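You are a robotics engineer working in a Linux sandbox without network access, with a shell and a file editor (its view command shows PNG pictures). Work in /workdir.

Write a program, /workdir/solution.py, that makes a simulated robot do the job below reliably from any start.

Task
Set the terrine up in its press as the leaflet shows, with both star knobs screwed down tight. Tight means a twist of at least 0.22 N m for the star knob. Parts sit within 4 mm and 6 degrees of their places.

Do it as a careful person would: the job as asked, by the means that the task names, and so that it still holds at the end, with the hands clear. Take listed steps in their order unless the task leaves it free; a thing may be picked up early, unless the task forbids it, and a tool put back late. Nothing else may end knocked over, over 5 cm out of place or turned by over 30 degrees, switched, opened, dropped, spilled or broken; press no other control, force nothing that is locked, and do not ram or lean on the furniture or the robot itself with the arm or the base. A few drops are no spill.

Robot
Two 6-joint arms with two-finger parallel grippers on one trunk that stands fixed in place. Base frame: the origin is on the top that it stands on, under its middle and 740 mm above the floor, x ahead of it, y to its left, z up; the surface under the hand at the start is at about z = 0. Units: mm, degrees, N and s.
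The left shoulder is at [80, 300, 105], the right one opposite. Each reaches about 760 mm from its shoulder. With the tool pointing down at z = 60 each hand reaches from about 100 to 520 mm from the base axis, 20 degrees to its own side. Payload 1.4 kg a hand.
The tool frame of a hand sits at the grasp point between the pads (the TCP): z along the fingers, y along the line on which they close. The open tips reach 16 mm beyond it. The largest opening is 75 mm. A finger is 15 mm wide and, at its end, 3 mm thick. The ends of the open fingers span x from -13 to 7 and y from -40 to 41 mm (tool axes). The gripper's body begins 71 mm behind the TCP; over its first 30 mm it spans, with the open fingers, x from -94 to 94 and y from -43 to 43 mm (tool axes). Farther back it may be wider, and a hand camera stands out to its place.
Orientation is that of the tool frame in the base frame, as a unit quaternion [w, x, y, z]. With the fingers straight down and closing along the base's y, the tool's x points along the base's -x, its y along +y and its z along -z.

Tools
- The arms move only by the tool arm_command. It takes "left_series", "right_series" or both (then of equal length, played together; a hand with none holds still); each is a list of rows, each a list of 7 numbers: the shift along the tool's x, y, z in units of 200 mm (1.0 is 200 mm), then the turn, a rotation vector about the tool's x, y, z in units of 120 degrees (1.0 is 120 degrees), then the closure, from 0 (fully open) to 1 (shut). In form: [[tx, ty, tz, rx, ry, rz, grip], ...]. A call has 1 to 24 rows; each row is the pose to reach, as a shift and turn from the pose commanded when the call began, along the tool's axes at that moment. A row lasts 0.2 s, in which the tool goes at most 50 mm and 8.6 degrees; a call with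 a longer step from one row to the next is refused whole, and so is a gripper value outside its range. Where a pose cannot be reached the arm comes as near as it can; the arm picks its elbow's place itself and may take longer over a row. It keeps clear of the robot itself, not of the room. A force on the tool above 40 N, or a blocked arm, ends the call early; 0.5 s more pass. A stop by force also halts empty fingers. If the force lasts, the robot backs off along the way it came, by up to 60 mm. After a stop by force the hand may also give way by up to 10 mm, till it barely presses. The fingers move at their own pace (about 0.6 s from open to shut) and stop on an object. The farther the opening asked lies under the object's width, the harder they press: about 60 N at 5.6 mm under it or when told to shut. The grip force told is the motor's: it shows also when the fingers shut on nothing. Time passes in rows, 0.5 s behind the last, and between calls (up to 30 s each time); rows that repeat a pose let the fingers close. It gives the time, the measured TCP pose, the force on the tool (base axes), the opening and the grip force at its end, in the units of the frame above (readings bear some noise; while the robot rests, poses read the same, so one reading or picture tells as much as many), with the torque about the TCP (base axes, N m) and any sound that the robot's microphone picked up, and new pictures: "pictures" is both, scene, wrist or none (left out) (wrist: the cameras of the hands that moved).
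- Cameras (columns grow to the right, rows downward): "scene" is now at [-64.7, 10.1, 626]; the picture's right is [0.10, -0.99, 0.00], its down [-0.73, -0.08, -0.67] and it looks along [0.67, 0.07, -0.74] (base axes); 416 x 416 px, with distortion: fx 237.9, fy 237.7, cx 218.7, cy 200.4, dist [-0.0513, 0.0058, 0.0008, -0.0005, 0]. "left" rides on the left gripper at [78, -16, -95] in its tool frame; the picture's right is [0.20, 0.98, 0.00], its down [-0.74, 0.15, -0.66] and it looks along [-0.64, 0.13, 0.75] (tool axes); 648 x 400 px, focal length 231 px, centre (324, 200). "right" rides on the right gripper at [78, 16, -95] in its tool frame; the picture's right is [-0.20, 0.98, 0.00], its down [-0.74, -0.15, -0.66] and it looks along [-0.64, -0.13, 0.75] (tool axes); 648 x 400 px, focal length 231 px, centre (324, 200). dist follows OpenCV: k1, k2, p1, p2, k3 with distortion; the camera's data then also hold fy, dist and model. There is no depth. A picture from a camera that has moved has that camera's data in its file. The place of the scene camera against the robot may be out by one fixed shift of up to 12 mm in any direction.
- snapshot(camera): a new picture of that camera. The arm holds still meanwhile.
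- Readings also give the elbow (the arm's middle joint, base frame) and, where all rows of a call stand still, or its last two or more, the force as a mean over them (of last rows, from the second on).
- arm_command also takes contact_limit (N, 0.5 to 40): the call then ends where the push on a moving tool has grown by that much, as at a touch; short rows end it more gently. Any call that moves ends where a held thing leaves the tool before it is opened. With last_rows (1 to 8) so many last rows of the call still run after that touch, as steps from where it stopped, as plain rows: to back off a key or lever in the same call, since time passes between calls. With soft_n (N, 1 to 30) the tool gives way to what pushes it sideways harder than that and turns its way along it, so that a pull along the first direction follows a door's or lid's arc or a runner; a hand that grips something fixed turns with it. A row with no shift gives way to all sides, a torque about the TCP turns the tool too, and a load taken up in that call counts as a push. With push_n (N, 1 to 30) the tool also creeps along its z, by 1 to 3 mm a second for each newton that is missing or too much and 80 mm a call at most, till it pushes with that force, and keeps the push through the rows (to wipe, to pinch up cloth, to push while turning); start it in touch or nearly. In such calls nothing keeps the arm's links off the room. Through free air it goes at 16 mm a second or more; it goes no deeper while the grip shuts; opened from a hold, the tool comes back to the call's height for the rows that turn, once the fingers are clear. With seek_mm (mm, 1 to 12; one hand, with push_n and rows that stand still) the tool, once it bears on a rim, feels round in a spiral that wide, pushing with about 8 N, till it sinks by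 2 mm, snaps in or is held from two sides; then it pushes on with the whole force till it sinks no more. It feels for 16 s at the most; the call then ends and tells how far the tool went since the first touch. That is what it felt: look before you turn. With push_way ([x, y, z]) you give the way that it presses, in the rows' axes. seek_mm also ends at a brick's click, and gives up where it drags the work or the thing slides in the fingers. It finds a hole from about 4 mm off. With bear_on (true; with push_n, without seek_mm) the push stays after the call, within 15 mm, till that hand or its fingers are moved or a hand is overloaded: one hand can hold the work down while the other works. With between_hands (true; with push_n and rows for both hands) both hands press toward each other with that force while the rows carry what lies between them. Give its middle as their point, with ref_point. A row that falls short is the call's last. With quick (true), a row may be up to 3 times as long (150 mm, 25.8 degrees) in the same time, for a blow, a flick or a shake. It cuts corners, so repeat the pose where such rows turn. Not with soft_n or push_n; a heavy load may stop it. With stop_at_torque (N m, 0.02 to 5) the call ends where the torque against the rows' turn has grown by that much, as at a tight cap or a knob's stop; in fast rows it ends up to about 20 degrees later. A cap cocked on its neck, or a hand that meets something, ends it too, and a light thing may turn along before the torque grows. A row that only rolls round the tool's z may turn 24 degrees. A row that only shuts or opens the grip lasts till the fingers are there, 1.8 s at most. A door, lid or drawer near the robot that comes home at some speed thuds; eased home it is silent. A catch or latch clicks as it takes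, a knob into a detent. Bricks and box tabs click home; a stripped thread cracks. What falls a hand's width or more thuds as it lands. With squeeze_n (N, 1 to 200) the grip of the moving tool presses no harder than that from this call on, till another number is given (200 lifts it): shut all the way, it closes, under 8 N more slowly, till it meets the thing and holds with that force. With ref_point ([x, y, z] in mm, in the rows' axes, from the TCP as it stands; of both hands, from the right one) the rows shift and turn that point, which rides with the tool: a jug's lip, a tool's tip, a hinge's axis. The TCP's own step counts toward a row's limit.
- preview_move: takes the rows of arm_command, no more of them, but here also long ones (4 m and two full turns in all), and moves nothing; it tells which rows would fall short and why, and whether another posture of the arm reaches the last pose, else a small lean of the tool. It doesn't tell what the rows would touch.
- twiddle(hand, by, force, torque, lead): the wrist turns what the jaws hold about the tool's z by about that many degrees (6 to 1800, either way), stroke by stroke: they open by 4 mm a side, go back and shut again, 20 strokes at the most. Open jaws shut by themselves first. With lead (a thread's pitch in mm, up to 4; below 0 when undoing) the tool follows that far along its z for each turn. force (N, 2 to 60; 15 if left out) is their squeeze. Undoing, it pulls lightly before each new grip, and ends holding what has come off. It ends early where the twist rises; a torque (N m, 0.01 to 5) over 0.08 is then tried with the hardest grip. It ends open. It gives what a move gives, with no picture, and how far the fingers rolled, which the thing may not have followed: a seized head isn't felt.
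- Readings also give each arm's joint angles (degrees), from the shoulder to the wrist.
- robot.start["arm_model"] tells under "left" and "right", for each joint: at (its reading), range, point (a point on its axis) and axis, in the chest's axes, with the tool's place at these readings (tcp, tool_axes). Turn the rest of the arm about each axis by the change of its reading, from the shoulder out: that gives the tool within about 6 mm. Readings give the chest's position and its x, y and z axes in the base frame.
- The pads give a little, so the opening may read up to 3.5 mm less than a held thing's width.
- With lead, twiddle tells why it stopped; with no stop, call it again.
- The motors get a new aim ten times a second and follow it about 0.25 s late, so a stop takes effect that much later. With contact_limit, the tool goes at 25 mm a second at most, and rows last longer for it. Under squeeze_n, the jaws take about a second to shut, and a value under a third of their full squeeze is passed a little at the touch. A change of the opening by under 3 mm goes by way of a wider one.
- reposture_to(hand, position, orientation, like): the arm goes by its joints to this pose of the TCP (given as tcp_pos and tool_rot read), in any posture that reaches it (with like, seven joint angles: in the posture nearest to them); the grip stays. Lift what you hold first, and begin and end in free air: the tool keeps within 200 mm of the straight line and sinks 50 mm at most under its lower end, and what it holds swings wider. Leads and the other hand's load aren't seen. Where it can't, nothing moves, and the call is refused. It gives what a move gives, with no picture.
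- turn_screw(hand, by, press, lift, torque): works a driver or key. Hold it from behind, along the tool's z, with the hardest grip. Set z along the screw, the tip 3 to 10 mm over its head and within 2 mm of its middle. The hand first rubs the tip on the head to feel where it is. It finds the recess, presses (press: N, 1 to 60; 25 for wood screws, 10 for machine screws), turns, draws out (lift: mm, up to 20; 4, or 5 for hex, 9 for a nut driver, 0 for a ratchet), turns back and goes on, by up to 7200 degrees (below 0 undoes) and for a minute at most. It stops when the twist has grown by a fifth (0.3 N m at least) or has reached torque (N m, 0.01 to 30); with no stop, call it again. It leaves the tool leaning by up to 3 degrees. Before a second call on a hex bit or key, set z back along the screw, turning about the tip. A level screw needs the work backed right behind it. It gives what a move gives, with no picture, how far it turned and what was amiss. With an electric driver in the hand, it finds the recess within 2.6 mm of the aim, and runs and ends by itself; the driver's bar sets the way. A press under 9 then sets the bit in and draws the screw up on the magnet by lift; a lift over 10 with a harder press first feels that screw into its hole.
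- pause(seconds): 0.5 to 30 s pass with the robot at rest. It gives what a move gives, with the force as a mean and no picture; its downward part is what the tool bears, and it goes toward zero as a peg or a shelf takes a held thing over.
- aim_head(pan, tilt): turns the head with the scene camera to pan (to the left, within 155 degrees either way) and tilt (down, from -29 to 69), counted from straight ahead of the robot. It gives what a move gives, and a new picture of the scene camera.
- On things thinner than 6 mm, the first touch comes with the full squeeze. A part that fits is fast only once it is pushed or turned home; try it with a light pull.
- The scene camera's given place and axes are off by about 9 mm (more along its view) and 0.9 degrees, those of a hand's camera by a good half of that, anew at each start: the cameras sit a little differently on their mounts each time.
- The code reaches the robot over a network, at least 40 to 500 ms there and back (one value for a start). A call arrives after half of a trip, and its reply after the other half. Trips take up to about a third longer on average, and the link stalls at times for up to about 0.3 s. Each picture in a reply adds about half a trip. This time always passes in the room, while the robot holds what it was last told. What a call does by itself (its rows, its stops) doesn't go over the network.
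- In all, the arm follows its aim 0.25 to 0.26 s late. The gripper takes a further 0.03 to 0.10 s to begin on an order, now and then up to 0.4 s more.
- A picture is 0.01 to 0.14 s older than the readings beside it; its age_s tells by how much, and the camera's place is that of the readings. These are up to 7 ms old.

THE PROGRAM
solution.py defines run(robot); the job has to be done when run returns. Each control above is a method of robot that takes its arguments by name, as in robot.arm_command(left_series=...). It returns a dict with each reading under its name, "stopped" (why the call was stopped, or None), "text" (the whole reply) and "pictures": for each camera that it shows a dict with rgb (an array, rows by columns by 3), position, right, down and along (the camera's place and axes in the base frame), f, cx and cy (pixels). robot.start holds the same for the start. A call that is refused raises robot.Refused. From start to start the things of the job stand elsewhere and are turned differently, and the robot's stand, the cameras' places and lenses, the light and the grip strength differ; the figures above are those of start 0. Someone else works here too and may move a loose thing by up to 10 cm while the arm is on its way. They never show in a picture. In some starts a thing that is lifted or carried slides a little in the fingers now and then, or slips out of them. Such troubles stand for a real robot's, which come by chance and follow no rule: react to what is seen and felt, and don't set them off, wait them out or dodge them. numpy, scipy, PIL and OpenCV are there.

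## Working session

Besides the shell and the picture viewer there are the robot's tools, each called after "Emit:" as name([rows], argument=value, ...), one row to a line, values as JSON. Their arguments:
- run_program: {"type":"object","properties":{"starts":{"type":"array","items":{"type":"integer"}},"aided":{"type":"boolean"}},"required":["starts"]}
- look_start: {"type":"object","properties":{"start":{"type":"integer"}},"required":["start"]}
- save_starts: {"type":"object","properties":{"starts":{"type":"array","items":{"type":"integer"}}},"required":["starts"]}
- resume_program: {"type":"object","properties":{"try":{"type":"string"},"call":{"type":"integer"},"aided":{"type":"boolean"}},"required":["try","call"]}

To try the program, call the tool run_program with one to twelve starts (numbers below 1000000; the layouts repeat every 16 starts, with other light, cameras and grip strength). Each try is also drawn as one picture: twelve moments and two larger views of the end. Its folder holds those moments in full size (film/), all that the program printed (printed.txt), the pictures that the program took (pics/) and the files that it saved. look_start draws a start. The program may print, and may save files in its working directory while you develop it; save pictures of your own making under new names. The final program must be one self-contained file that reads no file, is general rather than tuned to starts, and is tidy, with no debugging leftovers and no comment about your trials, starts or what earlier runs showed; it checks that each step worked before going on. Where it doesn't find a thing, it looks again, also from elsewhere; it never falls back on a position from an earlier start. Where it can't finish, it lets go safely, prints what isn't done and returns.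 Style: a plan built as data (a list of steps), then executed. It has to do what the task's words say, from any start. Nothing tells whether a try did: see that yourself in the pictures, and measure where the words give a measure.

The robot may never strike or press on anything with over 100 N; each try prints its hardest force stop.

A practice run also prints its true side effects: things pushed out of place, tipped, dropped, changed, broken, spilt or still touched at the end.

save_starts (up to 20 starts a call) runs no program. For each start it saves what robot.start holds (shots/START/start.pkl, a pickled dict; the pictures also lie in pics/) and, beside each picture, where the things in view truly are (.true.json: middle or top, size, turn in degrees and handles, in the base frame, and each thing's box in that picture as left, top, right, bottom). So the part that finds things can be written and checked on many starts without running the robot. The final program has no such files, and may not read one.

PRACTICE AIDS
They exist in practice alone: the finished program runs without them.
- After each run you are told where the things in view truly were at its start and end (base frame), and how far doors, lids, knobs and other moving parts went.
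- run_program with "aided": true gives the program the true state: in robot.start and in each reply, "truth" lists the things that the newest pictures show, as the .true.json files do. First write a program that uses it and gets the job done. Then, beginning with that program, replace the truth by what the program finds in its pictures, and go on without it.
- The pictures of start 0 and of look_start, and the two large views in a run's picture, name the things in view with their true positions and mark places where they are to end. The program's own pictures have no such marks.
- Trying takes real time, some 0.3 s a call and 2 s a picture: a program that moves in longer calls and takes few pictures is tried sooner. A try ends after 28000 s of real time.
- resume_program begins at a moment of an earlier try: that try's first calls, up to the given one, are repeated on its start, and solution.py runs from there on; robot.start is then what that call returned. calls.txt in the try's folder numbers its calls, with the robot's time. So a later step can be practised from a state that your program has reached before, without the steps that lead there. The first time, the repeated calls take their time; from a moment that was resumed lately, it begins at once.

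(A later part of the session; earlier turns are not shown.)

```bash
cd /workdir; ls; cat mk.sh; wc -l src/*.py; cat src/a_geometry.py src/b_parts.py
```

```text
__pycache__
dev
mk.sh
pics
runs
shots
solution.py
src
start0
v
#!/bin/bash
# mk.sh [extra files]: development build
cd /workdir/src; cat [a-h]_*.py z_dev.py "$@" > ../solution.py; cat [a-h]_*.py > ../dev/core.py; python3 -m py_compile ../solution.py
  153 src/a_geometry.py
  150 src/b_parts.py
  168 src/c_vision.py
  172 src/d_arm.py
   75 src/e_belief.py
   92 src/f_room.py
  318 src/g_job.py
   20 src/y_test.py
   56 src/z_dev.py
 1204 total
"""Sets a terrine up in its press: tray, mould, plate, two blocks, bar and two star knobs.

The head camera finds the parts.  The hand cameras measure them against models of their edges, and a
Kalman filter turns these measurements into the places of the parts and the errors of the arms.
Lengths are in mm, angles in degrees, and poses are 4 x 4 matrices in the base frame.
"""
from collections import namedtuple

import cv2
import numpy as np
from scipy import ndimage
from scipy.spatial.transform import Rotation


class Trouble(Exception):
    """An action did not work out; the step may try again."""


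# ---------------------------------------------------------------- geometry

X, Y, Z = 0, 1, 2
norm = np.linalg.norm


def frame(rotation, place):
    pose = np.zeros(np.broadcast_shapes(np.shape(rotation)[:-2], np.shape(place)[:-1]) + (4, 4))
    pose[..., :3, :3], pose[..., :3, 3], pose[..., 3, 3] = rotation, place, 1
    return pose


def shift(x=0, y=0, z=0):
    return frame(np.eye(3), np.stack(np.broadcast_arrays(x, y, z), -1))


def turn(axis, angle):
    pose = np.tile(np.eye(4), np.shape(angle) + (1, 1))
    i, j = (axis + 1) % 3, (axis + 2) % 3
    pose[..., i, i] = pose[..., j, j] = np.cos(np.radians(angle))
    pose[..., j, i] = np.sin(np.radians(angle))
    pose[..., i, j] = -pose[..., j, i]
    return pose


def inv(pose):
    back = np.swapaxes(pose[..., :3, :3], -1, -2)
    return frame(back, -(back @ pose[..., :3, 3:])[..., 0])


def twist(six):
    """The pose that a shift and a rotation vector describe."""
    six = np.asarray(six, float)
    return frame(Rotation.from_rotvec(six[..., 3:], degrees=True).as_matrix(), six[..., :3])


def untwist(pose):
    return np.concatenate([pose[..., :3, 3], Rotation.from_matrix(pose[..., :3, :3]).as_rotvec(degrees=True)], -1)


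def put(pose, points):
    return points @ np.swapaxes(pose[..., :3, :3], -1, -2) + pose[..., None, :3, 3]


def yaw_of(pose):
    return np.degrees(np.arctan2(pose[1, 0], pose[0, 0]))


def tilt_of(pose):
    """How far the z axis of a pose leans from upright."""
    return np.degrees(np.arccos(np.clip(pose[..., 2, 2], -1, 1)))


def upright(pose, height):
    return shift(*pose[:2, 3], height) @ turn(Z, yaw_of(pose))


# ---------------------------------------------------------------- the arms' build

SIDES = {"left": 1, "right": -1}
LOWEST = np.array([-148, -88, 22, -88, 2, -118.0])
HIGHEST = np.array([148, 118, 175, 88, 178, 118.0])
UPPER_ARM, FOREARM, FOREARM_BEND = 264.0, np.hypot(245, 60), np.degrees(np.arctan2(60, 245))
DOWN = turn(Y, 180)
WRIST_TO_TOOL = DOWN @ shift(44, 0, 166.3)
PARKED = np.array([-138, 15, 72, 85, 90, 0.0])
READY = np.array([0, -5, 72, 85, 90, 0.0])
DEADBAND = np.array([0.27, 0.6, 0.3, 0.35, 0.43, 0.38])
STIFFNESS = np.array([1.4, 1.4, 1.4, 0.7, 0.17, 0.17])  # N m per degree


def shoulder(side):
    return shift(60, 300 * side, 105)


def lens(side):
    """The hand camera's place in the tool frame, by design."""
    axes = [[0.2029 * side, -0.7386, -0.643], [0.9792, 0.1523 * side, 0.1336 * side], [0, -0.6567, 0.7541]]
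    return frame(Rotation.from_matrix(axes).as_matrix(), [77.9, -16.1 * side, -95])


def links(side, q):
    """The frames of forearm, wrist and tool at the joint angles q."""
    upper = shoulder(side) @ turn(Z, -side * q[..., 0]) @ shift(20) @ turn(Y, q[..., 1])
    forearm = upper @ shift(z=UPPER_ARM) @ turn(Y, q[..., 2] - 90)
    wrist = forearm @ shift(245, 0, 60) @ turn(Y, q[..., 3] - 90) @ shift(z=-74)
    return forearm, wrist, wrist @ turn(X, side * (q[..., 4] - 90)) @ turn(Z, side * q[..., 5]) @ WRIST_TO_TOOL


def forward(side, q):
    return links(side, q)[2]


def backward(side, tool):
    """The joint angles for a tool pose; out of reach, they break the joints' limits."""
    wrist = inv(shoulder(side)) @ tool @ inv(WRIST_TO_TOOL)
    swing = np.degrees(np.arctan2(wrist[..., 1, 3], wrist[..., 0, 3]))
    wrist = turn(Z, -swing) @ wrist
    pitch = np.arctan2(wrist[..., 0, 2], wrist[..., 2, 2])
    lean = np.degrees(np.arcsin(np.clip(-wrist[..., 1, 2], -1, 1)))
    roll = np.degrees(np.arctan2(wrist[..., 1, 0], wrist[..., 1, 1]))
    out, up = wrist[..., 0, 3] - 20 + 74 * np.sin(pitch), wrist[..., 2, 3] + 74 * np.cos(pitch)
    span = np.hypot(out, up)
    rise = np.arccos(np.clip((UPPER_ARM ** 2 + span ** 2 - FOREARM ** 2) / (2 * UPPER_ARM * span), -1, 1))
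    bend = np.arccos(np.clip((span ** 2 - UPPER_ARM ** 2 - FOREARM ** 2) / (2 * UPPER_ARM * FOREARM), -1, 1))
    lift, elbow = np.degrees(np.arctan2(out, up) - rise), np.degrees(bend) + FOREARM_BEND
    return np.stack([-side * swing, lift, elbow, np.degrees(pitch) + 180 - lift - elbow,
                     90 + side * lean, side * roll], -1)


def leeway(side, q):
    """Degrees left to the nearest limit; a wrist close to the arm's own axis counts as one."""
    out = 20 + UPPER_ARM * np.sin(np.radians(q[..., 1])) - 74 * np.sin(np.radians(q[..., 1:4].sum(-1) - 180))
    out = out + FOREARM * np.sin(np.radians(q[..., 1] + q[..., 2] - FOREARM_BEND))
    return np.minimum(np.minimum(q - LOWEST, HIGHEST - q).min(-1), (out - 70) / 5)


# Outlines of the left hand's shut fingers as its camera sees them; the right hand is their mirror image.
FINGER_OUTLINES = (
    (-1, [(-61.44, -3.62, -49.2), (-16.78, -0.47, 0.65), (-2.16, -0.04, 13.51), (6.47, -0.35, 15.39),
          (6.66, -2.75, 15.73), (7.05, -7.51, -12.07), (6.92, -25.25, -54.24), (6.75, -25.31, -62.06),
          (-41.59, -24.98, -62.1)]),
    (1, [(5.3, 24.22, -68.56), (6.12, 23.55, -49.12), (6.78, 7.37, -11.61), (6.94, 2.64, 15.53),
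         (5.63, 0.37, 16.02), (-6.98, -0.14, 12.63), (-50.03, 2.18, -36.74), (7.97, -35.47, -64.38),
         (-13.44, -35.88, -65.01)]))
FINGER_TIP = np.array([[7, 0, 16], [-2, 0, 15], [-8, 0, 11.5], [-17, 0, 0.5]])
FINGER_BALLS = np.array([
    (5, 1.5, 14, 2), (-1, 1.5, 13, 2), (-7, 2, 9, 2), (4, 2.5, 5, 3), (-5, 2.5, 1, 3), (-14, 2.5, -1, 3),
    (2, 4, -10, 5), (-11, 4, -11, 5), (-23, 4, -13, 5), (0, 7, -26, 8), (-17, 7, -27, 8), (-34, 6, -28, 7),
    (-3, 12, -46, 13), (-26, 12, -47, 13), (-50, 10, -49, 11), (-70, 10, -57, 11), (-86, 10, -64, 10)])
HAND_BALLS = np.array([(x, y, -83, 17) for x in (-82, -57, -32, -8) for y in (-31, 0, 31)]
                      + [(-44, 0, z, 33) for z in (-112, -140, -170)]
                      + [(90, -18, -111, 24), (58, -12, -116, 16), (30, -6, -121, 16), (2, 0, -126, 16)])
WRIST_BALLS = np.array([(0, 0, 0, 40), (0, 0, 74, 42), (68, 0, 0, 40), (40, 0, 50, 35)])
FOREARM_BALLS = np.array([(x, 0, 60, 38) for x in (50, 100, 150, 200)] + [(0, 0, 0, 50)])


# ---------------------------------------------------------------- models of the parts

LIGHT, DARK, BLUE, ORANGE, METAL = range(5)  # what an edge has on its inner side
ALWAYS, FAR, NEAR = 0, -1, 1  # the side of a part on which an edge shows


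def outline(a, b, r, x=0.0, step=2.5):
    """Points round a rounded rectangle of half sizes a, b, counter-clockwise and evenly spaced."""
    angles = np.radians(np.linspace(0, 90, 12) + np.arange(0, 360, 90)[:, None])
    centres = np.array([(1, 1), (-1, 1), (-1, -1), (1, -1)]) * (a - r, b - r) + (x, 0)
    loop = (centres[:, None] + r * np.stack([np.cos(angles), np.sin(angles)], -1)).reshape(-1, 2)
    loop = np.vstack([loop, loop[:1]])
    way = np.r_[0, np.cumsum(norm(np.diff(loop, axis=0), axis=1))]
    marks = np.linspace(0, way[-1], max(16, int(way[-1] / step)), endpoint=False)
    return np.stack([np.interp(marks, way, loop[:, 0]), np.interp(marks, way, loop[:, 1])], -1)


def circle(r, x=0.0):
    return outline(r, r, r, x, 2.0)


def prism(a, b, r, low, high, x=0.0, y=0.0):
    """An upright prism on a rounded rectangle."""
    return x, y, a, b, r, low, high


def walls(a, b, thick, high):
    return ([prism(a, thick / 2, 1, 0, high, y=s * (b - thick / 2)) for s in (-1, 1)]
            + [prism(thick / 2, b, 1, 0, high, x=s * (a - thick / 2)) for s in (-1, 1)])


class Shape:
    """The solid prisms of a part and the edges that a camera sees of it.

    loops: (points, height, contrast, side), where reversed points bound a hole.
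    rods: (x, y, radius, low, high, contrast), upright cylinders that show their two flanks.
    """

    def __init__(self, prisms, loops, rods=()):
        self.prisms, self.rods, self.top = np.array(prisms, float), rods, loops[0][:2]
        self.height = self.prisms[:, 6].max()
        self.half = (abs(self.prisms[:, :2]) + self.prisms[:, 2:4]).max(0)
        self.points = np.vstack([np.c_[xy, np.full(len(xy), z)] for xy, z, _, _ in loops])
        self.runs = np.vstack([np.c_[np.roll(xy, -1, 0) - np.roll(xy, 1, 0), np.zeros(len(xy))] / 2
                               for xy, *_ in loops])
        self.contrasts, self.sides = (np.concatenate([np.full(len(loop[0]), loop[k]) for loop in loops])
                                      for k in (2, 3))
        self.corners = np.array([(x + i * a * k, y + j * b * k, z) for x, y, a, b, r, *heights in prisms
                                 for k in [1 - 0.3 * r / max(a, b)]
                                 for i in (-1, 1) for j in (-1, 1) for z in heights])

    def edges(self, eye):
        """Points on the edges seen from the eye, the stretch that each stands for, and their contrasts."""
        facing = np.sign((np.cross(self.runs, (0, 0, 1)) * (eye - self.points)).sum(1))
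        shown = (self.sides == ALWAYS) | (self.sides == facing)
        found = [(self.points[shown], self.runs[shown], self.contrasts[shown])]
        for x, y, r, low, high, contrast in self.rods:
            count = int((high - low) / 2.5)
            heights = low + (high - low) * (np.arange(count) + 0.5) / count
            away = eye[:2] - (x, y)
            for s in (-1, 1):
                angle = np.arctan2(away[1], away[0]) + s * np.arccos(min(r / norm(away), 1))
                found.append((np.c_[np.tile((x + r * np.cos(angle), y + r * np.sin(angle)), (count, 1)), heights],
                              np.tile((0, 0, s * (high - low) / count), (count, 1)), np.full(count, contrast)))
        return [np.concatenate(column) for column in zip(*found)]

    def hides(self, eye, points, grow=None):
        """Which points lie behind the part; without grow, its own edges don't count as hidden."""
        x, y, a, b, r, low, high = self.prisms.T
        root = np.sqrt(0.5)
        axes = np.array([(1, 0, 0), (0, 1, 0), (root, root, 0), (root, -root, 0), (0, 0, 1)])
        slant = (a + b - 2 * r) * root + r
        half = np.c_[a, b, slant, slant, (high - low) / 2] + (-0.7 - 0.09 * r[:, None] if grow is None else grow)
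        middle = (np.c_[x, y, (low + high) / 2] - eye) @ axes.T
        pace = 1 / ((points - eye) @ axes.T + 1e-9)[:, None]
        enter, leave = middle * pace - half * abs(pace), middle * pace + half * abs(pace)
        return (np.maximum(enter.max(-1), 0) < np.minimum(leave.min(-1), 1)).any(1)

    def distance(self, points):
        x, y, a, b, r, low, high = self.prisms.T
        u, v = abs(points[..., :1] - x) - (a - r), abs(points[..., 1:2] - y) - (b - r)
        flat = np.hypot(np.maximum(u, 0), np.maximum(v, 0)) + np.minimum(np.maximum(u, v), 0) - r
        tall = abs(points[..., 2:] - (low + high) / 2) - (high - low) / 2
        return (np.hypot(np.maximum(flat, 0), np.maximum(tall, 0)) + np.minimum(np.maximum(flat, tall), 0)).min(-1)

    def balls(self):
        """Balls that fill the underside of the part, for when it is carried."""
        r = min(7, self.height / 2)
        spots = [np.linspace(r - half, half - r, 1 + int(np.ceil((half - r) / 10))) for half in self.half]
        return np.array([(x, y, r, r) for x in spots[0] for y in spots[1]])


STUD_X, STUD_TOP, RING_X = 118.5, 133.5, 46.5
ENDS = (-1, 1)
PINS = [(i * 65.5, j * 48) for i in ENDS for j in ENDS] + [(i * 101, 0) for i in ENDS]
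STAR = np.array([(19.5 + 2.5 * np.cos(5 * a)) * np.array([np.cos(a), np.sin(a)])
                 for a in np.radians(np.arange(0, 360, 6))])

SHAPES = {
    "press": Shape(
        [prism(135, 58, 1, 0, 10)] + [prism(7, 7, 7, 10, 110, s * STUD_X) for s in ENDS]
        + [prism(4, 4, 4, 110, STUD_TOP, s * STUD_X) for s in ENDS],
        [(outline(135, 57.85, 1), 10, METAL, ALWAYS)]
        + [(circle(r, s * STUD_X), z, METAL, FAR) for s in ENDS for r, z in ((6.9, 110), (3.8, STUD_TOP))],
        [(s * STUD_X, 0, r, low, high, METAL) for s in ENDS
         for r, low, high in ((6.9, 10, 110), (3.8, 110, STUD_TOP))]),
    "tray": Shape(
        [prism(95, 42.5, 8, 0, 3)] + walls(92, 42.5, 2.5, 20)[:2] + walls(95, 39.5, 2.5, 20)[2:],
        [(outline(95, 42.5, 8), 20, LIGHT, ALWAYS), (outline(92.5, 40, 5.5)[::-1], 20, LIGHT, ALWAYS)]),
    "mould": Shape(
        [prism(80, 28, 3, 0, 47)] + walls(79, 28, 3, 60)[:2] + walls(80, 27, 3, 60)[2:],
        [(outline(80, 28, 3), 60, ORANGE, FAR), (outline(77, 25, 1)[::-1], 60, ORANGE, FAR),
         (outline(80, 28, 3), 0, ORANGE, NEAR)],
        [(i * 77, j * 25, 3, 0, 60, ORANGE) for i in ENDS for j in ENDS]),
    "plate": Shape(
        [prism(75.5, 23.5, 2, 0, 8), prism(18, 7, 1.5, 8, 36)] + [prism(17, 17, 17, 8, 13, s * RING_X) for s in ENDS],
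        [(outline(75.5, 23.5, 2), 8, LIGHT, ALWAYS), (outline(18, 7, 1.5), 36, LIGHT, ALWAYS)]
        + [(ring, 13, LIGHT, ALWAYS) for s in ENDS for ring in (circle(17, s * RING_X), circle(14, s * RING_X)[::-1])]),
    "block": Shape(
        [prism(12.5, 12.5, 12.5, 0, 40)],
        [(circle(12.3), 40, BLUE, FAR), (circle(12.3), 0, BLUE, NEAR)], [(0, 0, 12.5, 0, 40, BLUE)]),
    "bar": Shape(
        [prism(133, 14, 4, 0, 12)],
        [(outline(133, 14, 4), 12, METAL, ALWAYS)] + [(circle(5, s * STUD_X)[::-1], 12, METAL, ALWAYS) for s in ENDS]),
    "knob": Shape(
        [prism(18, 18, 18, 10, 24), prism(9.5, 9.5, 9.5, 0, 10)],
        [(STAR, 24, DARK, FAR), (STAR, 10, DARK, NEAR), (circle(4.3)[::-1], 24, LIGHT, ALWAYS)]),
}


class Fingers:
    """The silhouette of a hand's fingers, to be fitted like a Shape."""

    def __init__(self, side, width):
        points, runs = [], []
        for finger, corners in FINGER_OUTLINES:
            corners = (np.array(corners) + (0, finger * width / 2, 0)) * (1, side, 1)
            for start, end in zip(corners, corners[1:]):
                shares = np.linspace(0.15, 0.85, 2 + int(norm(end - start) / 3))[:, None]
                points.append(start + (end - start) * shares)
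                runs.append(np.tile(side * (end - start) / len(shares), (len(shares), 1)))
        self.points, self.runs = np.vstack(points), np.vstack(runs)

    def edges(self, eye):
        return self.points, self.runs, np.full(len(self.points), DARK)

    def hides(self, eye, points):
        return np.zeros(len(points), bool)
```

```bash
cd /workdir; cat src/c_vision.py src/d_arm.py
```

```text
# ---------------------------------------------------------------- pictures

RANDOM = np.random.default_rng(0)
# How each contrast mixes red, green and blue, in pictures scaled so that the table's wood is (1, 1, 1).
MIXES = np.array([(0, 0, 0.7), (-1.0, 0, 0), (-0.5, 0, 0.5), (1.6, -1.6, 0), (0.33, 0.33, 0.33)], np.float32)
FAINT = 0.035  # the slope per pixel at which an edge counts half
Fit = namedtuple("Fit", "offset information support length")


def wood_colour(rgb):
    """The commonest warm colour of a picture."""
    image = cv2.GaussianBlur(rgb.astype(np.float32), (0, 0), 1) + 4
    red, yellow = np.log(image[..., 0] / image[..., 1]), np.log(image[..., 1] / image[..., 2])
    warm = (red + yellow > 0.33) & (red + yellow < 1.2) & (image[..., 0] > 70) & (red > 0) & (yellow > 0)
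    counts, marks, _ = np.histogram2d(red[warm], yellow[warm], 60, [[0, 0.9], [0, 0.9]])
    i, j = np.unravel_index(cv2.GaussianBlur(counts, (0, 0), 1.5).argmax(), counts.shape)
    return np.median(image[warm & (abs(red - marks[i]) < 0.07) & (abs(yellow - marks[j]) < 0.12)], 0)


def pick(image, pixels):
    pixels = pixels.astype(np.float32)
    return cv2.remap(image, pixels[..., 0], pixels[..., 1], cv2.INTER_LINEAR, borderMode=cv2.BORDER_REPLICATE)


class Picture:
    """One camera picture, with its colours taken against the table's wood."""

    def __init__(self, data, wood):
        self.data, self.size = data, np.array(data["rgb"].shape[1::-1])
        axes = np.array([data["right"], data["down"], data["along"]], float).T
        self.pose = frame(Rotation.from_matrix(axes).as_matrix(), data["position"])
        self.image = cv2.GaussianBlur((data["rgb"] / wood).astype(np.float32), (0, 0), 0.6)
        self.covered = np.zeros(self.image.shape[:2], np.uint8)
        self.fields = {}

    def project(self, points):
        """Pixels of points given in the camera's frame."""
        data, depth = self.data, np.maximum(points[..., 2], 5)
        x, y = np.clip(points[..., 0] / depth, -2, 2), np.clip(points[..., 1] / depth, -2, 2)
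        if data.get("dist") is not None:
            k1, k2, p1, p2, k3 = data["dist"][:5]
            r = x * x + y * y
            swell = 1 + r * (k1 + r * (k2 + r * k3))
            x, y = (x * swell + 2 * p1 * x * y + p2 * (r + 2 * x * x),
                    y * swell + 2 * p2 * x * y + p1 * (r + 2 * y * y))
        return np.stack([data["f"] * x + data["cx"], data.get("fy", data["f"]) * y + data["cy"]], -1) - 0.5

    def index(self, pixels):
        pixels = np.clip(pixels + 0.5, 0, self.size - 1).astype(int)
        return pixels[..., 1], pixels[..., 0]

    def shows(self, pixels):
        return ((pixels > 2) & (pixels < self.size - 3)).all(-1) & (self.covered[self.index(pixels)] == 0)

    def cover(self, points, margin):
        """Takes the hull of some points out of the picture."""
        hull = cv2.convexHull(self.project(points).round().astype(np.int32))
        cv2.fillConvexPoly(self.covered, hull, 1)
        cv2.polylines(self.covered, [hull], True, 1, 2 * margin)

    def field(self, contrast, blur):
        """Blurred directions of one contrast's edges, as complex numbers; for metal the angle is doubled."""
        if (contrast, blur) not in self.fields:
            level = cv2.GaussianBlur(self.image.mean(2), (0, 0), 2) + 0.2
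            slopes = []
            for mix in MIXES[[METAL, BLUE] if contrast == METAL else [contrast]]:
                mixed = self.image @ mix
                slopes.append((cv2.Sobel(mixed, -1, 1, 0) + 1j * cv2.Sobel(mixed, -1, 0, 1)) / (-8 * level))
            power = sum(abs(slope) ** 2 for slope in slopes)
            field = sum(slope ** 2 for slope in slopes) if contrast == METAL else slopes[0] * np.sqrt(power)
            field = field / (power + (1.5 * FAINT) ** 2) * (self.covered == 0)
            self.fields[contrast, blur] = (cv2.GaussianBlur(field.real, (0, 0), blur)
                                           + 1j * cv2.GaussianBlur(field.imag, (0, 0), blur))
        return self.fields[contrast, blur]

    def edges_near(self, pixels, outward, contrasts, reach):
        """For each model point: how far out the likeliest edge lies, and how clear it is."""
        steps = np.arange(-reach - 1, reach + 1.1, 0.5)
        line = pixels[:, None] + outward[:, None] * steps[:, None]
        along = (outward[:, ::-1] * (1, -1))[:, None]
        colours = sum(pick(self.image, line + k * along) for k in (-1, 0, 1)) / 3
        drop = (colours[:, :-2] - colours[:, 2:]) / (colours[:, 1:-1].mean(2, keepdims=True) + 0.2)
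        slope = np.where((contrasts == METAL)[:, None], np.hypot(drop @ MIXES[METAL], drop @ MIXES[BLUE]),
                         np.maximum((drop * MIXES[contrasts][:, None]).sum(2), 0))
        before, here, after = slope[:, :-2], slope[:, 1:-1], slope[:, 2:]
        places = steps[2:-2] + np.clip((before - after) / np.minimum(before - 2 * here + after, -1e-9) / 4, -0.3, 0.3)
        clear = (here >= before) * (here > after) * here ** 2 / (here ** 2 + FAINT ** 2)
        clear = clear * np.minimum(here / 0.15, 1) ** 0.3 * np.exp(-(places / (0.4 * reach)) ** 2 / 2)
        best = np.arange(len(pixels)), clear.argmax(1)
        return places[best], clear[best]


class Sighting:
    """Fits a shape to one picture.  seen is its expected pose before the camera and spread the covariance
    of that pose in its own axes; others lists the (shape, pose before the camera) that may hide it."""

    def __init__(self, picture, shape, seen, spread, others=()):
        self.picture, self.shape, self.seen, self.spread, self.others = picture, shape, seen, spread, others

    def visible(self, offset):
        """The edge points in view: their places, pixels, outward normals, lengths in pixels and contrasts."""
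        pose = self.seen @ twist(offset)
        eye = inv(pose)[:3, 3]
        points, runs, contrasts = self.shape.edges(eye)
        before = put(pose, points)
        pixels = self.picture.project(before)
        keep = (before[:, 2] > 30) & self.picture.shows(pixels)
        keep[keep] = ~self.shape.hides(eye, points[keep])
        for shape, other in self.others:
            keep[keep] = ~shape.hides(inv(other)[:3, 3], put(inv(other), before[keep]), 0.8)
        points, pixels = points[keep], pixels[keep]
        along = self.picture.project(put(pose, points + runs[keep] / 10)) - pixels
        lengths = norm(along, axis=1) + 1e-9
        return points, pixels, along[:, ::-1] * (-1, 1) / lengths[:, None], lengths * 10, contrasts[keep]

    def guesses(self):
        """Offsets to start from: where the pose is uncertain, the best of many random ones."""
        points, pixels, outward, lengths, contrasts = self.visible(np.zeros(6))
        if len(points) < 8:
            return [], 0
        few = slice(None, None, 1 + len(points) // 120)
        points, pixels, normals, contrasts = points[few], pixels[few], outward[few] @ (1, 1j), contrasts[few]
        root = np.linalg.cholesky(self.spread)

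        def project(offsets):
            return self.picture.project(put(self.seen @ twist(offsets), points))

        stray = np.sqrt(((project(root.T) - pixels) ** 2).sum(0).mean())
        best, scale = np.zeros((1, 6)), 1.3
        while stray * scale > 1.2:
            blur = float(np.clip(round(stray * scale / 4), 1, 5))
            count = int(np.clip(400 * stray * scale, 1000, 6000))
            draws = best[RANDOM.integers(len(best), size=count)] + RANDOM.normal(size=(count, 6)) * scale
            rows, columns = self.picture.index(project(draws @ root.T))
            score = np.zeros(count)
            for contrast in set(contrasts):
                some = contrasts == contrast
                wanted = np.conj(normals[some] ** (2 if contrast == METAL else 1))
                found = self.picture.field(contrast, blur)[rows[:, some], columns[:, some]]
                score += np.maximum((found * wanted).real, 0) @ lengths[few][some]
            score *= np.exp(-0.006 * (draws ** 2).sum(1))
            best, scale = draws[np.argsort(-score)[:25]], scale / 3.5
        starts = []
        for offset in np.r_[best @ root.T]:
            if len(starts) < 3 and all(abs(project(offset) - project(start)).max() > 2 for start in starts):
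                starts.append(offset)
        return starts + [np.zeros(6)] * bool(1 < stray < 6), stray

    def refine(self, offset):
        prior = np.linalg.inv(self.spread)
        for reach in (5, 4, 3, 2.5, 2, 2):
            points, pixels, outward, lengths, contrasts = self.visible(offset)
            if len(points) < 8:
                return None
            misses, clear = self.picture.edges_near(pixels, outward, contrasts, reach)
            nudged = self.picture.project(put(self.seen @ twist(offset + np.eye(6) * 0.01), points))
            slopes = ((nudged - pixels) * outward).sum(2) / 0.01
            weighted = slopes * (clear * lengths / 2.5)
            information = weighted @ slopes.T
            offset = offset + np.linalg.solve(information + prior, weighted @ misses - prior @ offset)
        return Fit(offset, information, clear @ lengths / lengths.sum(), lengths.sum())

    def fit(self):
        fits = [fit for fit in map(self.refine, self.guesses()[0]) if fit]
        prior = np.linalg.inv(self.spread)
        return max(fits, key=lambda fit: fit.support - 0.004 * fit.offset @ prior @ fit.offset, default=None)


# ---------------------------------------------------------------- the robot

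WIDEST = 75.0
# An arm's errors: the joints' zero points, their passing wobble, the camera's mount and the arm's foot.
ZEROS, WOBBLE, MOUNT, FOOT = slice(0, 6), slice(6, 12), slice(12, 18), slice(18, 24)
WOBBLE_SIZE = np.array([0.15, 0.13, 0.16, 0.22, 0.16, 0.16])
ARM_ERROR_SIZE = np.r_[1, 1, 1.2, 2.4, 2.2, 2.2, WOBBLE_SIZE, 4, 4, 4, 0.4, 0.4, 0.4, 3, 3, 2, 0.3, 0.3, 0.01]
HEAD_ERROR_SIZE = np.array([6, 6, 9, 0.7, 0.7, 0.7])


class Head:
    """The scene camera."""

    def __init__(self, robot, belief):
        self.robot, self.errors = robot, np.zeros(6)
        self.slot = belief.enlist(self, HEAD_ERROR_SIZE)
        self.wood = wood_colour(robot.start["pictures"]["scene"]["rgb"])

    def correct(self, change):
        self.errors += change

    def camera(self, picture, change=0):
        return picture.pose @ twist(self.errors + change)

    def snap(self, pan, tilt):
        return Picture(self.robot.aim_head(pan=pan, tilt=tilt)["pictures"]["scene"], self.wood)


class Arm:
    """One arm: where it truly is, and moves that make up for its joints' friction and sag."""

    def __init__(self, robot, belief, name):
        self.robot, self.belief, self.name, self.side = robot, belief, name, SIDES[name]
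        self.errors = np.r_[np.zeros(21), 0.4 * self.side, -0.6, 0]
        self.slot = belief.enlist(self, ARM_ERROR_SIZE)
        self.wood = wood_colour(robot.start["pictures"][name]["rgb"])
        self.load, self.opening, self.q = None, WIDEST, None
        self.read(robot.start)
        self.aim = self.q

    def correct(self, change):
        self.errors += change

    def foot(self, errors):
        return shoulder(self.side) @ twist(errors[..., FOOT]) @ inv(shoulder(self.side))

    def links(self, q, change=0):
        errors = self.errors + change
        foot = self.foot(errors)
        return [foot @ link for link in links(self.side, q + errors[..., ZEROS] + errors[..., WOBBLE])]

    def tool(self, q=None, change=0):
        """The true pose of the tool when the joints read q."""
        return self.links(self.q if q is None else q, change)[2]

    def solve(self, tool):
        """What the joints read when the tool truly has this pose."""
        return backward(self.side, inv(self.foot(self.errors)) @ tool) - self.errors[ZEROS] - self.errors[WOBBLE]

    def lens(self, change=0):
        return lens(self.side) @ twist((self.errors + change)[..., MOUNT])

    def camera(self, picture, change=0):
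        return self.tool(backward(self.side, picture.pose @ inv(lens(self.side))), change) @ self.lens(change)

    def balls(self, q, opening, load=None):
        """Balls round the arm, hand and load.  Those that are placed finely count as 4 mm smaller."""
        forearm, wrist, tool = self.links(q)
        fingers = [(FINGER_BALLS + (0, opening / 2, 0, -4)) * (1, s, 1, 1) for s in ENDS]
        groups = [(tool, np.vstack(fingers + [HAND_BALLS * (1, self.side, 1, 1)])),
                  (wrist, WRIST_BALLS), (forearm, FOREARM_BALLS)]
        if load:
            groups.append((tool @ load.pose, load.shape.balls() - (0, 0, 0, 4)))
        return (np.concatenate([put(pose, balls[:, :3]) for pose, balls in groups], -2),
                np.concatenate([balls[:, 3] for _, balls in groups]))

    def sag(self, q):
        """How far the load's weight bends each joint."""
        if not self.load:
            return np.zeros(6)
        middle = self.load.pose @ shift(z=self.load.shape.height / 2)
        heights = (forward(self.side, q + np.vstack([np.eye(6), np.zeros(6)]) * 0.01) @ middle)[:, 2, 3]
        return self.load.part.weight * (heights[:6] - heights[6]) / np.radians(10) / STIFFNESS

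    def read(self, reply):
        joints = np.array(reply[self.name + "_joint angles"])[[0, 1, 3, 4, 5, 6]]
        told = Rotation.from_quat(np.roll(reply[self.name + "_tool_rot"], -1))
        rotation = Rotation.concatenate([told, Rotation.from_matrix(forward(self.side, joints)[:3, :3])]).mean()
        q = backward(self.side, frame(rotation.as_matrix(), reply[self.name + "_tcp_pos"]))
        if self.q is not None:
            way = abs(q - self.q).max()
            keep = np.exp(-way / 25 - min(way, 0.5) / 4)
            self.errors[WOBBLE] *= keep
            self.belief.fade(self.slot[WOBBLE], keep, WOBBLE_SIZE)
        self.q, self.width, self.reply = q, reply[self.name + "_gripper_width"], reply

    def command(self, aims, **options):
        """Plays the joint angles as rows."""
        for first in range(0, len(aims), 24):
            some = np.array(aims[first:first + 24])
            rows = untwist(inv(forward(self.side, self.aim)) @ forward(self.side, some)) / np.repeat([200, 120], 3)
            rows = np.c_[rows, np.full(len(rows), 1 - self.opening / WIDEST)].tolist()
            try:
                reply = self.robot.arm_command(**{self.name + "_series": rows}, **options)
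            except self.robot.Refused as refusal:
                raise Trouble(f"the {self.name} arm refused a move: {refusal}") from None
            self.read(reply)
            self.aim = some[-1]
            if reply["stopped"] or "out of reach" in reply["text"]:
                self.aim = self.q + self.sag(self.q)
                raise Trouble(f"the {self.name} arm stopped: {reply['stopped'] or 'out of reach'}")

    def follow(self, path, pace, steady=False, **options):
        """Goes through joint angles, at most pace mm a row, with each joint's aim ahead by its deadband.

        With steady, what the joints lag beyond their deadband now is made up for as well.
        """
        gap = self.aim - self.q - self.sag(self.q)
        lead = np.clip(gap, -DEADBAND, DEADBAND)
        bias, q, aims = (gap - lead) * steady, self.q, [self.aim]
        for goal, most in zip(path, np.broadcast_to(pace, len(path))):
            lead = np.clip(lead + 5 * (goal - q), -DEADBAND, DEADBAND)
            aim = np.clip(goal + lead + bias + self.sag(goal), LOWEST - (1, 1, 5, 1, 1, 1), HIGHEST + 1)
            way = untwist(inv(forward(self.side, aims[-1])) @ forward(self.side, aim))
            count = int(max(norm(way[:3]) / most, norm(way[3:]) / min(7.5, 2 + most / 4), abs(aim - aims[-1]).max() / 12))
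            aims += list(np.linspace(aims[-1], aim, count + 2)[1:])
            q = goal
        self.command(aims[1:] + aims[-1:], **options)

    def line(self, goal, pace):
        """Joint angles along the straight line to a true pose."""
        start = self.tool()
        way = untwist(inv(start) @ goal)
        count = 1 + int(max(norm(way[:3]) / pace, norm(way[3:]) / 5))
        path = self.solve(start @ twist(np.outer(np.arange(1, count + 1) / count, way)))
        if leeway(self.side, path).min() < -3:
            raise Trouble(f"the {self.name} arm cannot reach that far")
        return path

    def glide(self, goal, pace=10, steady=False):
        self.follow(self.line(goal, pace), pace * 2, steady)

    def settle(self, goal, within=0.8, tries=4):
        """Goes to a true pose in free air and closes in on it."""
        for attempt in range(tries):
            miss = self.tool()[:3, 3] - goal[:3, 3]
            if norm(miss * (1, 1, 0.35)) < within and norm(untwist(inv(goal) @ self.tool())[3:]) < 0.7 * within:
                return
            self.glide(goal, steady=attempt > 0)

    def grip(self, opening, **options):
        self.opening = opening
        self.command([self.aim] * 2, **options)

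    def relax(self):
        """Stops pushing on whatever the hand touches."""
        self.aim, start = self.aim, self.aim
        self.command(list(np.linspace(start, self.q, 4)[1:]))

    def snap(self):
        picture = Picture(self.robot.snapshot(camera=self.name)["pictures"][self.name], self.wood)
        back = inv(self.lens())
        for finger in ENDS:
            tip = np.array([(7, 0, 16), (7, 3, 16), (-2, 0, 15), (-8, 0, 12), (-18, 0, 0), (7, 7.5, -12), (-30, 7, -14)])
            root = np.array([(7, 0, -12), (7, 7.5, -12), (-30, 0, -14), (7, 0, -70), (7, 26, -54), (7, 26, -70),
                             (-62, 0, -50), (-94, 0, -62), (-94, 26, -70)])
            for corners in (tip, root):
                picture.cover(put(back, (corners + (0, self.width / 2, 0)) * (1, finger, 1)), 3)
        picture.cover(put(back, np.array([(x, y, z) for x in (-94, 8) for y in (-48, 48) for z in (-64, -95)])), 3)
        return picture
```

```bash
cd /workdir; cat src/e_belief.py src/f_room.py
```

```text
# ---------------------------------------------------------------- what the robot believes

ON_TABLE = np.array([1, 1, 0.1, 0.05, 0.05, 1])


class Thing:
    """A part.  Its pose is in the base frame, or in the tool frame while a hand holds it."""

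    def __init__(self, belief, kind, shape=None):
        self.kind, self.shape, self.part = kind, shape or SHAPES[kind], PARTS.get(kind)
        self.pose, self.hand, self.seated = None, None, False
        self.slot = belief.enlist(self, np.ones(6))

    def correct(self, change):
        if self.pose is not None:
            self.pose = self.pose @ twist(change)

    def place(self):
        return self.hand.tool() @ self.pose if self.hand else self.pose


class Belief:
    """A Kalman filter over the errors of the cameras and arms and the poses of the things."""

    def __init__(self):
        self.members, self.covariance = [], np.zeros((0, 0))

    def enlist(self, member, sizes):
        first = len(self.covariance)
        self.members.append(member)
        self.covariance = np.pad(self.covariance, (0, len(sizes)))
        self.covariance[first:, first:] = np.diag(sizes ** 2)
        return np.arange(first, len(self.covariance))

    def fade(self, slot, keep, sizes):
        self.covariance[slot] *= keep
        self.covariance[:, slot] *= keep
        self.covariance[slot, slot] += (1 - keep ** 2) * np.square(sizes)

    def doubt(self, thing, sizes):
        """Allows that a thing has moved: along its own axes, or along the tool's if it is held."""
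        axes = untwist(inv(thing.pose) @ twist(np.eye(6) * 0.01) @ thing.pose).T * 100 if thing.hand else np.eye(6)
        self.covariance[np.ix_(thing.slot, thing.slot)] += (axes * np.square(sizes)) @ axes.T

    def assume(self, thing, pose, sizes, hand=None):
        thing.pose, thing.hand = pose, hand
        self.fade(thing.slot, 0, 0.01)
        self.doubt(thing, sizes)

    def observe(self, eye, picture, thing, others=(), least=0.42):
        """Measures a thing in a picture and, if enough of its edges are there, learns from that."""
        slots, count = np.r_[eye.slot, thing.slot], len(eye.slot)

        def seen(change):
            camera = eye.lens(change[..., :count]) if thing.hand else eye.camera(picture, change[..., :count])
            return inv(camera) @ thing.pose @ twist(change[..., count:])

        expected = seen(np.zeros(len(slots)))
        slopes = untwist(inv(expected) @ seen(np.eye(len(slots)) * 0.01)).T * 100
        cross = self.covariance[:, slots] @ slopes.T
        spread = slopes @ cross[slots] + np.eye(6) * 1e-4
        others = [(other.shape, expected @ inv(thing.place()) @ other.place()) for other in others]
        fit = Sighting(picture, thing.shape, expected, spread, others).fit()
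        if not fit or fit.length < 25 or fit.support < least:
            return None
        gain, change = cross @ np.linalg.inv(spread), np.zeros(len(cross))
        for _ in range(3):
            change += gain @ (fit.offset - untwist(inv(expected) @ seen(change[slots])))
        drop = cross @ fit.information @ np.linalg.solve(np.eye(6) + spread @ fit.information, cross.T)
        self.covariance -= (drop + drop.T) / 2
        for member in self.members:
            member.correct(change[member.slot])
        return fit


# ---------------------------------------------------------------- keeping clear

FREE = 45.0  # a clearance that is as good as any
CELL, GRID_ORIGIN, GRID_SIZE = 10.0, np.array([-100, -900, 0.0]), (95, 181, 42)
POLE = Shape([prism(48, 48, 48, 0, 25), prism(30, 30, 30, 0, 560)], [(circle(1), 0, DARK, FAR)])
ARM_FOOT = Shape([prism(38, 100, 10, 0, 6), prism(50, 50, 50, 0, 150)], [(circle(1), 0, DARK, FAR)])
ARM_POST = Shape([prism(75, 75, 75, 0, 460)], [(circle(1), 0, DARK, FAR)])


class Room:
    """The obstacles, and ways between them."""

    def __init__(self, things):
        self.things, self.clutter = things, np.full(GRID_SIZE, 200.0)

    def clearance(self, arm, points, radii, skip=(), table=True):
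        """The least gap between a set of balls and the room, for each set."""
        flat = points.reshape(-1, 3)
        cells = np.clip(((flat - GRID_ORIGIN) / CELL).round().astype(int), 0, np.array(GRID_SIZE) - 1)
        gaps = np.minimum(flat[:, 2] if table else np.inf, self.clutter[tuple(cells.T)])
        solids = [(thing.shape, thing.pose) for thing in self.things
                  if thing.pose is not None and not thing.hand and thing not in skip]
        solids += [(POLE, np.eye(4)), (ARM_FOOT, shift(60, 300 * arm.side)), (ARM_POST, shift(50, -310 * arm.side))]
        for shape, pose in solids:
            local = put(inv(pose), flat)
            near = (abs(local - (0, 0, shape.height / 2)) < np.r_[shape.half, shape.height / 2] + 80).all(1)
            gaps[near] = np.minimum(gaps[near], shape.distance(local[near]))
        return np.minimum((gaps.reshape(points.shape[:-1]) - radii).min(-1), FREE)

    def gaps(self, arm, q, opening, load=None, skip=()):
        return self.clearance(arm, *arm.balls(q, opening, load), skip)

    def rate(self, arm, tools, opening, skip=()):
        """The cost of each row of tool poses: infinite out of reach or in collision, high close to either."""
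        q = arm.solve(tools)
        room = leeway(arm.side, q).min(-1)
        cost, able = np.full(room.shape, np.inf), room > 2.5
        if able.any():
            gap = self.gaps(arm, q[able], opening, skip=skip).min(-1)
            cost[able] = np.where(gap > 3, 60 / np.maximum(gap, 3) + 40 / room[able], np.inf)
        return cost

    def leg_costs(self, arm, starts, goals, floor):
        """The cost of going straight, by the joints, from each start to its goal."""
        starts, goals = np.broadcast_arrays(starts, goals)
        sweep = (abs(goals - starts) * (8, 8, 6, 4, 3, 2.5)).max(-1)
        q = np.linspace(starts, goals, 3 + int(sweep.max() / 18))
        points, radii = arm.balls(q, max(arm.width, arm.opening), arm.load)
        gaps = self.clearance(arm, points, radii)
        pain = 1 + 25 * (1 - gaps / FREE) ** 3
        if arm.load:
            pain += (tilt_of(arm.tool(q) @ arm.load.pose) / arm.load.part.lean) ** 2
        steps = norm(np.diff(points, axis=0), axis=-1).max(-1)
        cost = ((pain[1:] + pain[:-1]) / 2 * steps).sum(0)
        return np.where((gaps.min(0) < floor) | (leeway(arm.side, q[1:-1]).min(0) < -2), np.inf, cost)

    def way_points(self, arm, q, spread, floor):
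        """Postures above or inward of q that can be reached straight from it, with the cost of that."""
        count = 30
        raised = shift(*(RANDOM.normal(size=(2, count)) * 25 * spread), RANDOM.uniform(15, 130, count)) @ arm.tool(q)
        bends = RANDOM.uniform((-8, -35, -20, -22, -8, -15), (8, 3, 20, 8, 8, 15), (count, 6)) * spread
        bends[:, 3] -= bends[:, 1] + bends[:, 2]
        posts = np.vstack([arm.solve(raised), q + bends, np.r_[q[0], READY[1:5], q[5]]])
        posts = np.vstack([q, posts[leeway(arm.side, posts) > 1]])
        costs = self.leg_costs(arm, q, posts, floor)
        merit = costs + 25 * (FREE - self.gaps(arm, posts, max(arm.width, arm.opening), arm.load))
        merit -= 2 * np.minimum(arm.tool(posts)[:, 2, 3], 230) * RANDOM.uniform(0, 3, len(posts))
        best = np.r_[0, 1 + np.argsort(merit[1:])[:6]]
        return posts[best], costs[best]

    def travel(self, arm, goal):
        """Takes the arm to the joint angles of the goal, slowly where it is close to something."""
        opening, corners = max(arm.width, arm.opening), None
        floor = min(6, self.gaps(arm, np.array([arm.q, goal]), opening, arm.load).min() - 1.5)
        for spread in (1, 1, 1.5, 1.5, 2, 2, 2.5, 2.5):
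            (outs, out_costs), (ins, in_costs) = (self.way_points(arm, q, spread, floor) for q in (arm.q, goal))
            costs = out_costs[:, None] + self.leg_costs(arm, outs[:, None], ins, floor) + in_costs
            if np.isfinite(costs.min()):
                i, j = np.unravel_index(costs.argmin(), costs.shape)
                corners = [arm.q, outs[i], ins[j], goal]
                break
        if corners is None:
            raise Trouble(f"no free way for the {arm.name} arm")
        fine = np.vstack([np.linspace(a, b, 2 + int(abs(b - a).max() * 3)) for a, b in zip(corners, corners[1:])])
        points, radii = arm.balls(fine, opening, arm.load)
        gaps = ndimage.minimum_filter1d(self.clearance(arm, points, radii), 15)
        pace = np.clip(gaps * 0.9, 8, 30 if arm.load else 40)
        rows = np.r_[0, np.cumsum(norm(np.diff(points, axis=0), axis=-1).max(-1) / pace[1:])]
        marks = np.searchsorted(rows, np.linspace(0, rows[-1], 2 + int(rows[-1]))[1:-1])
        arm.follow(np.vstack([fine[marks], goal]), 44)
```

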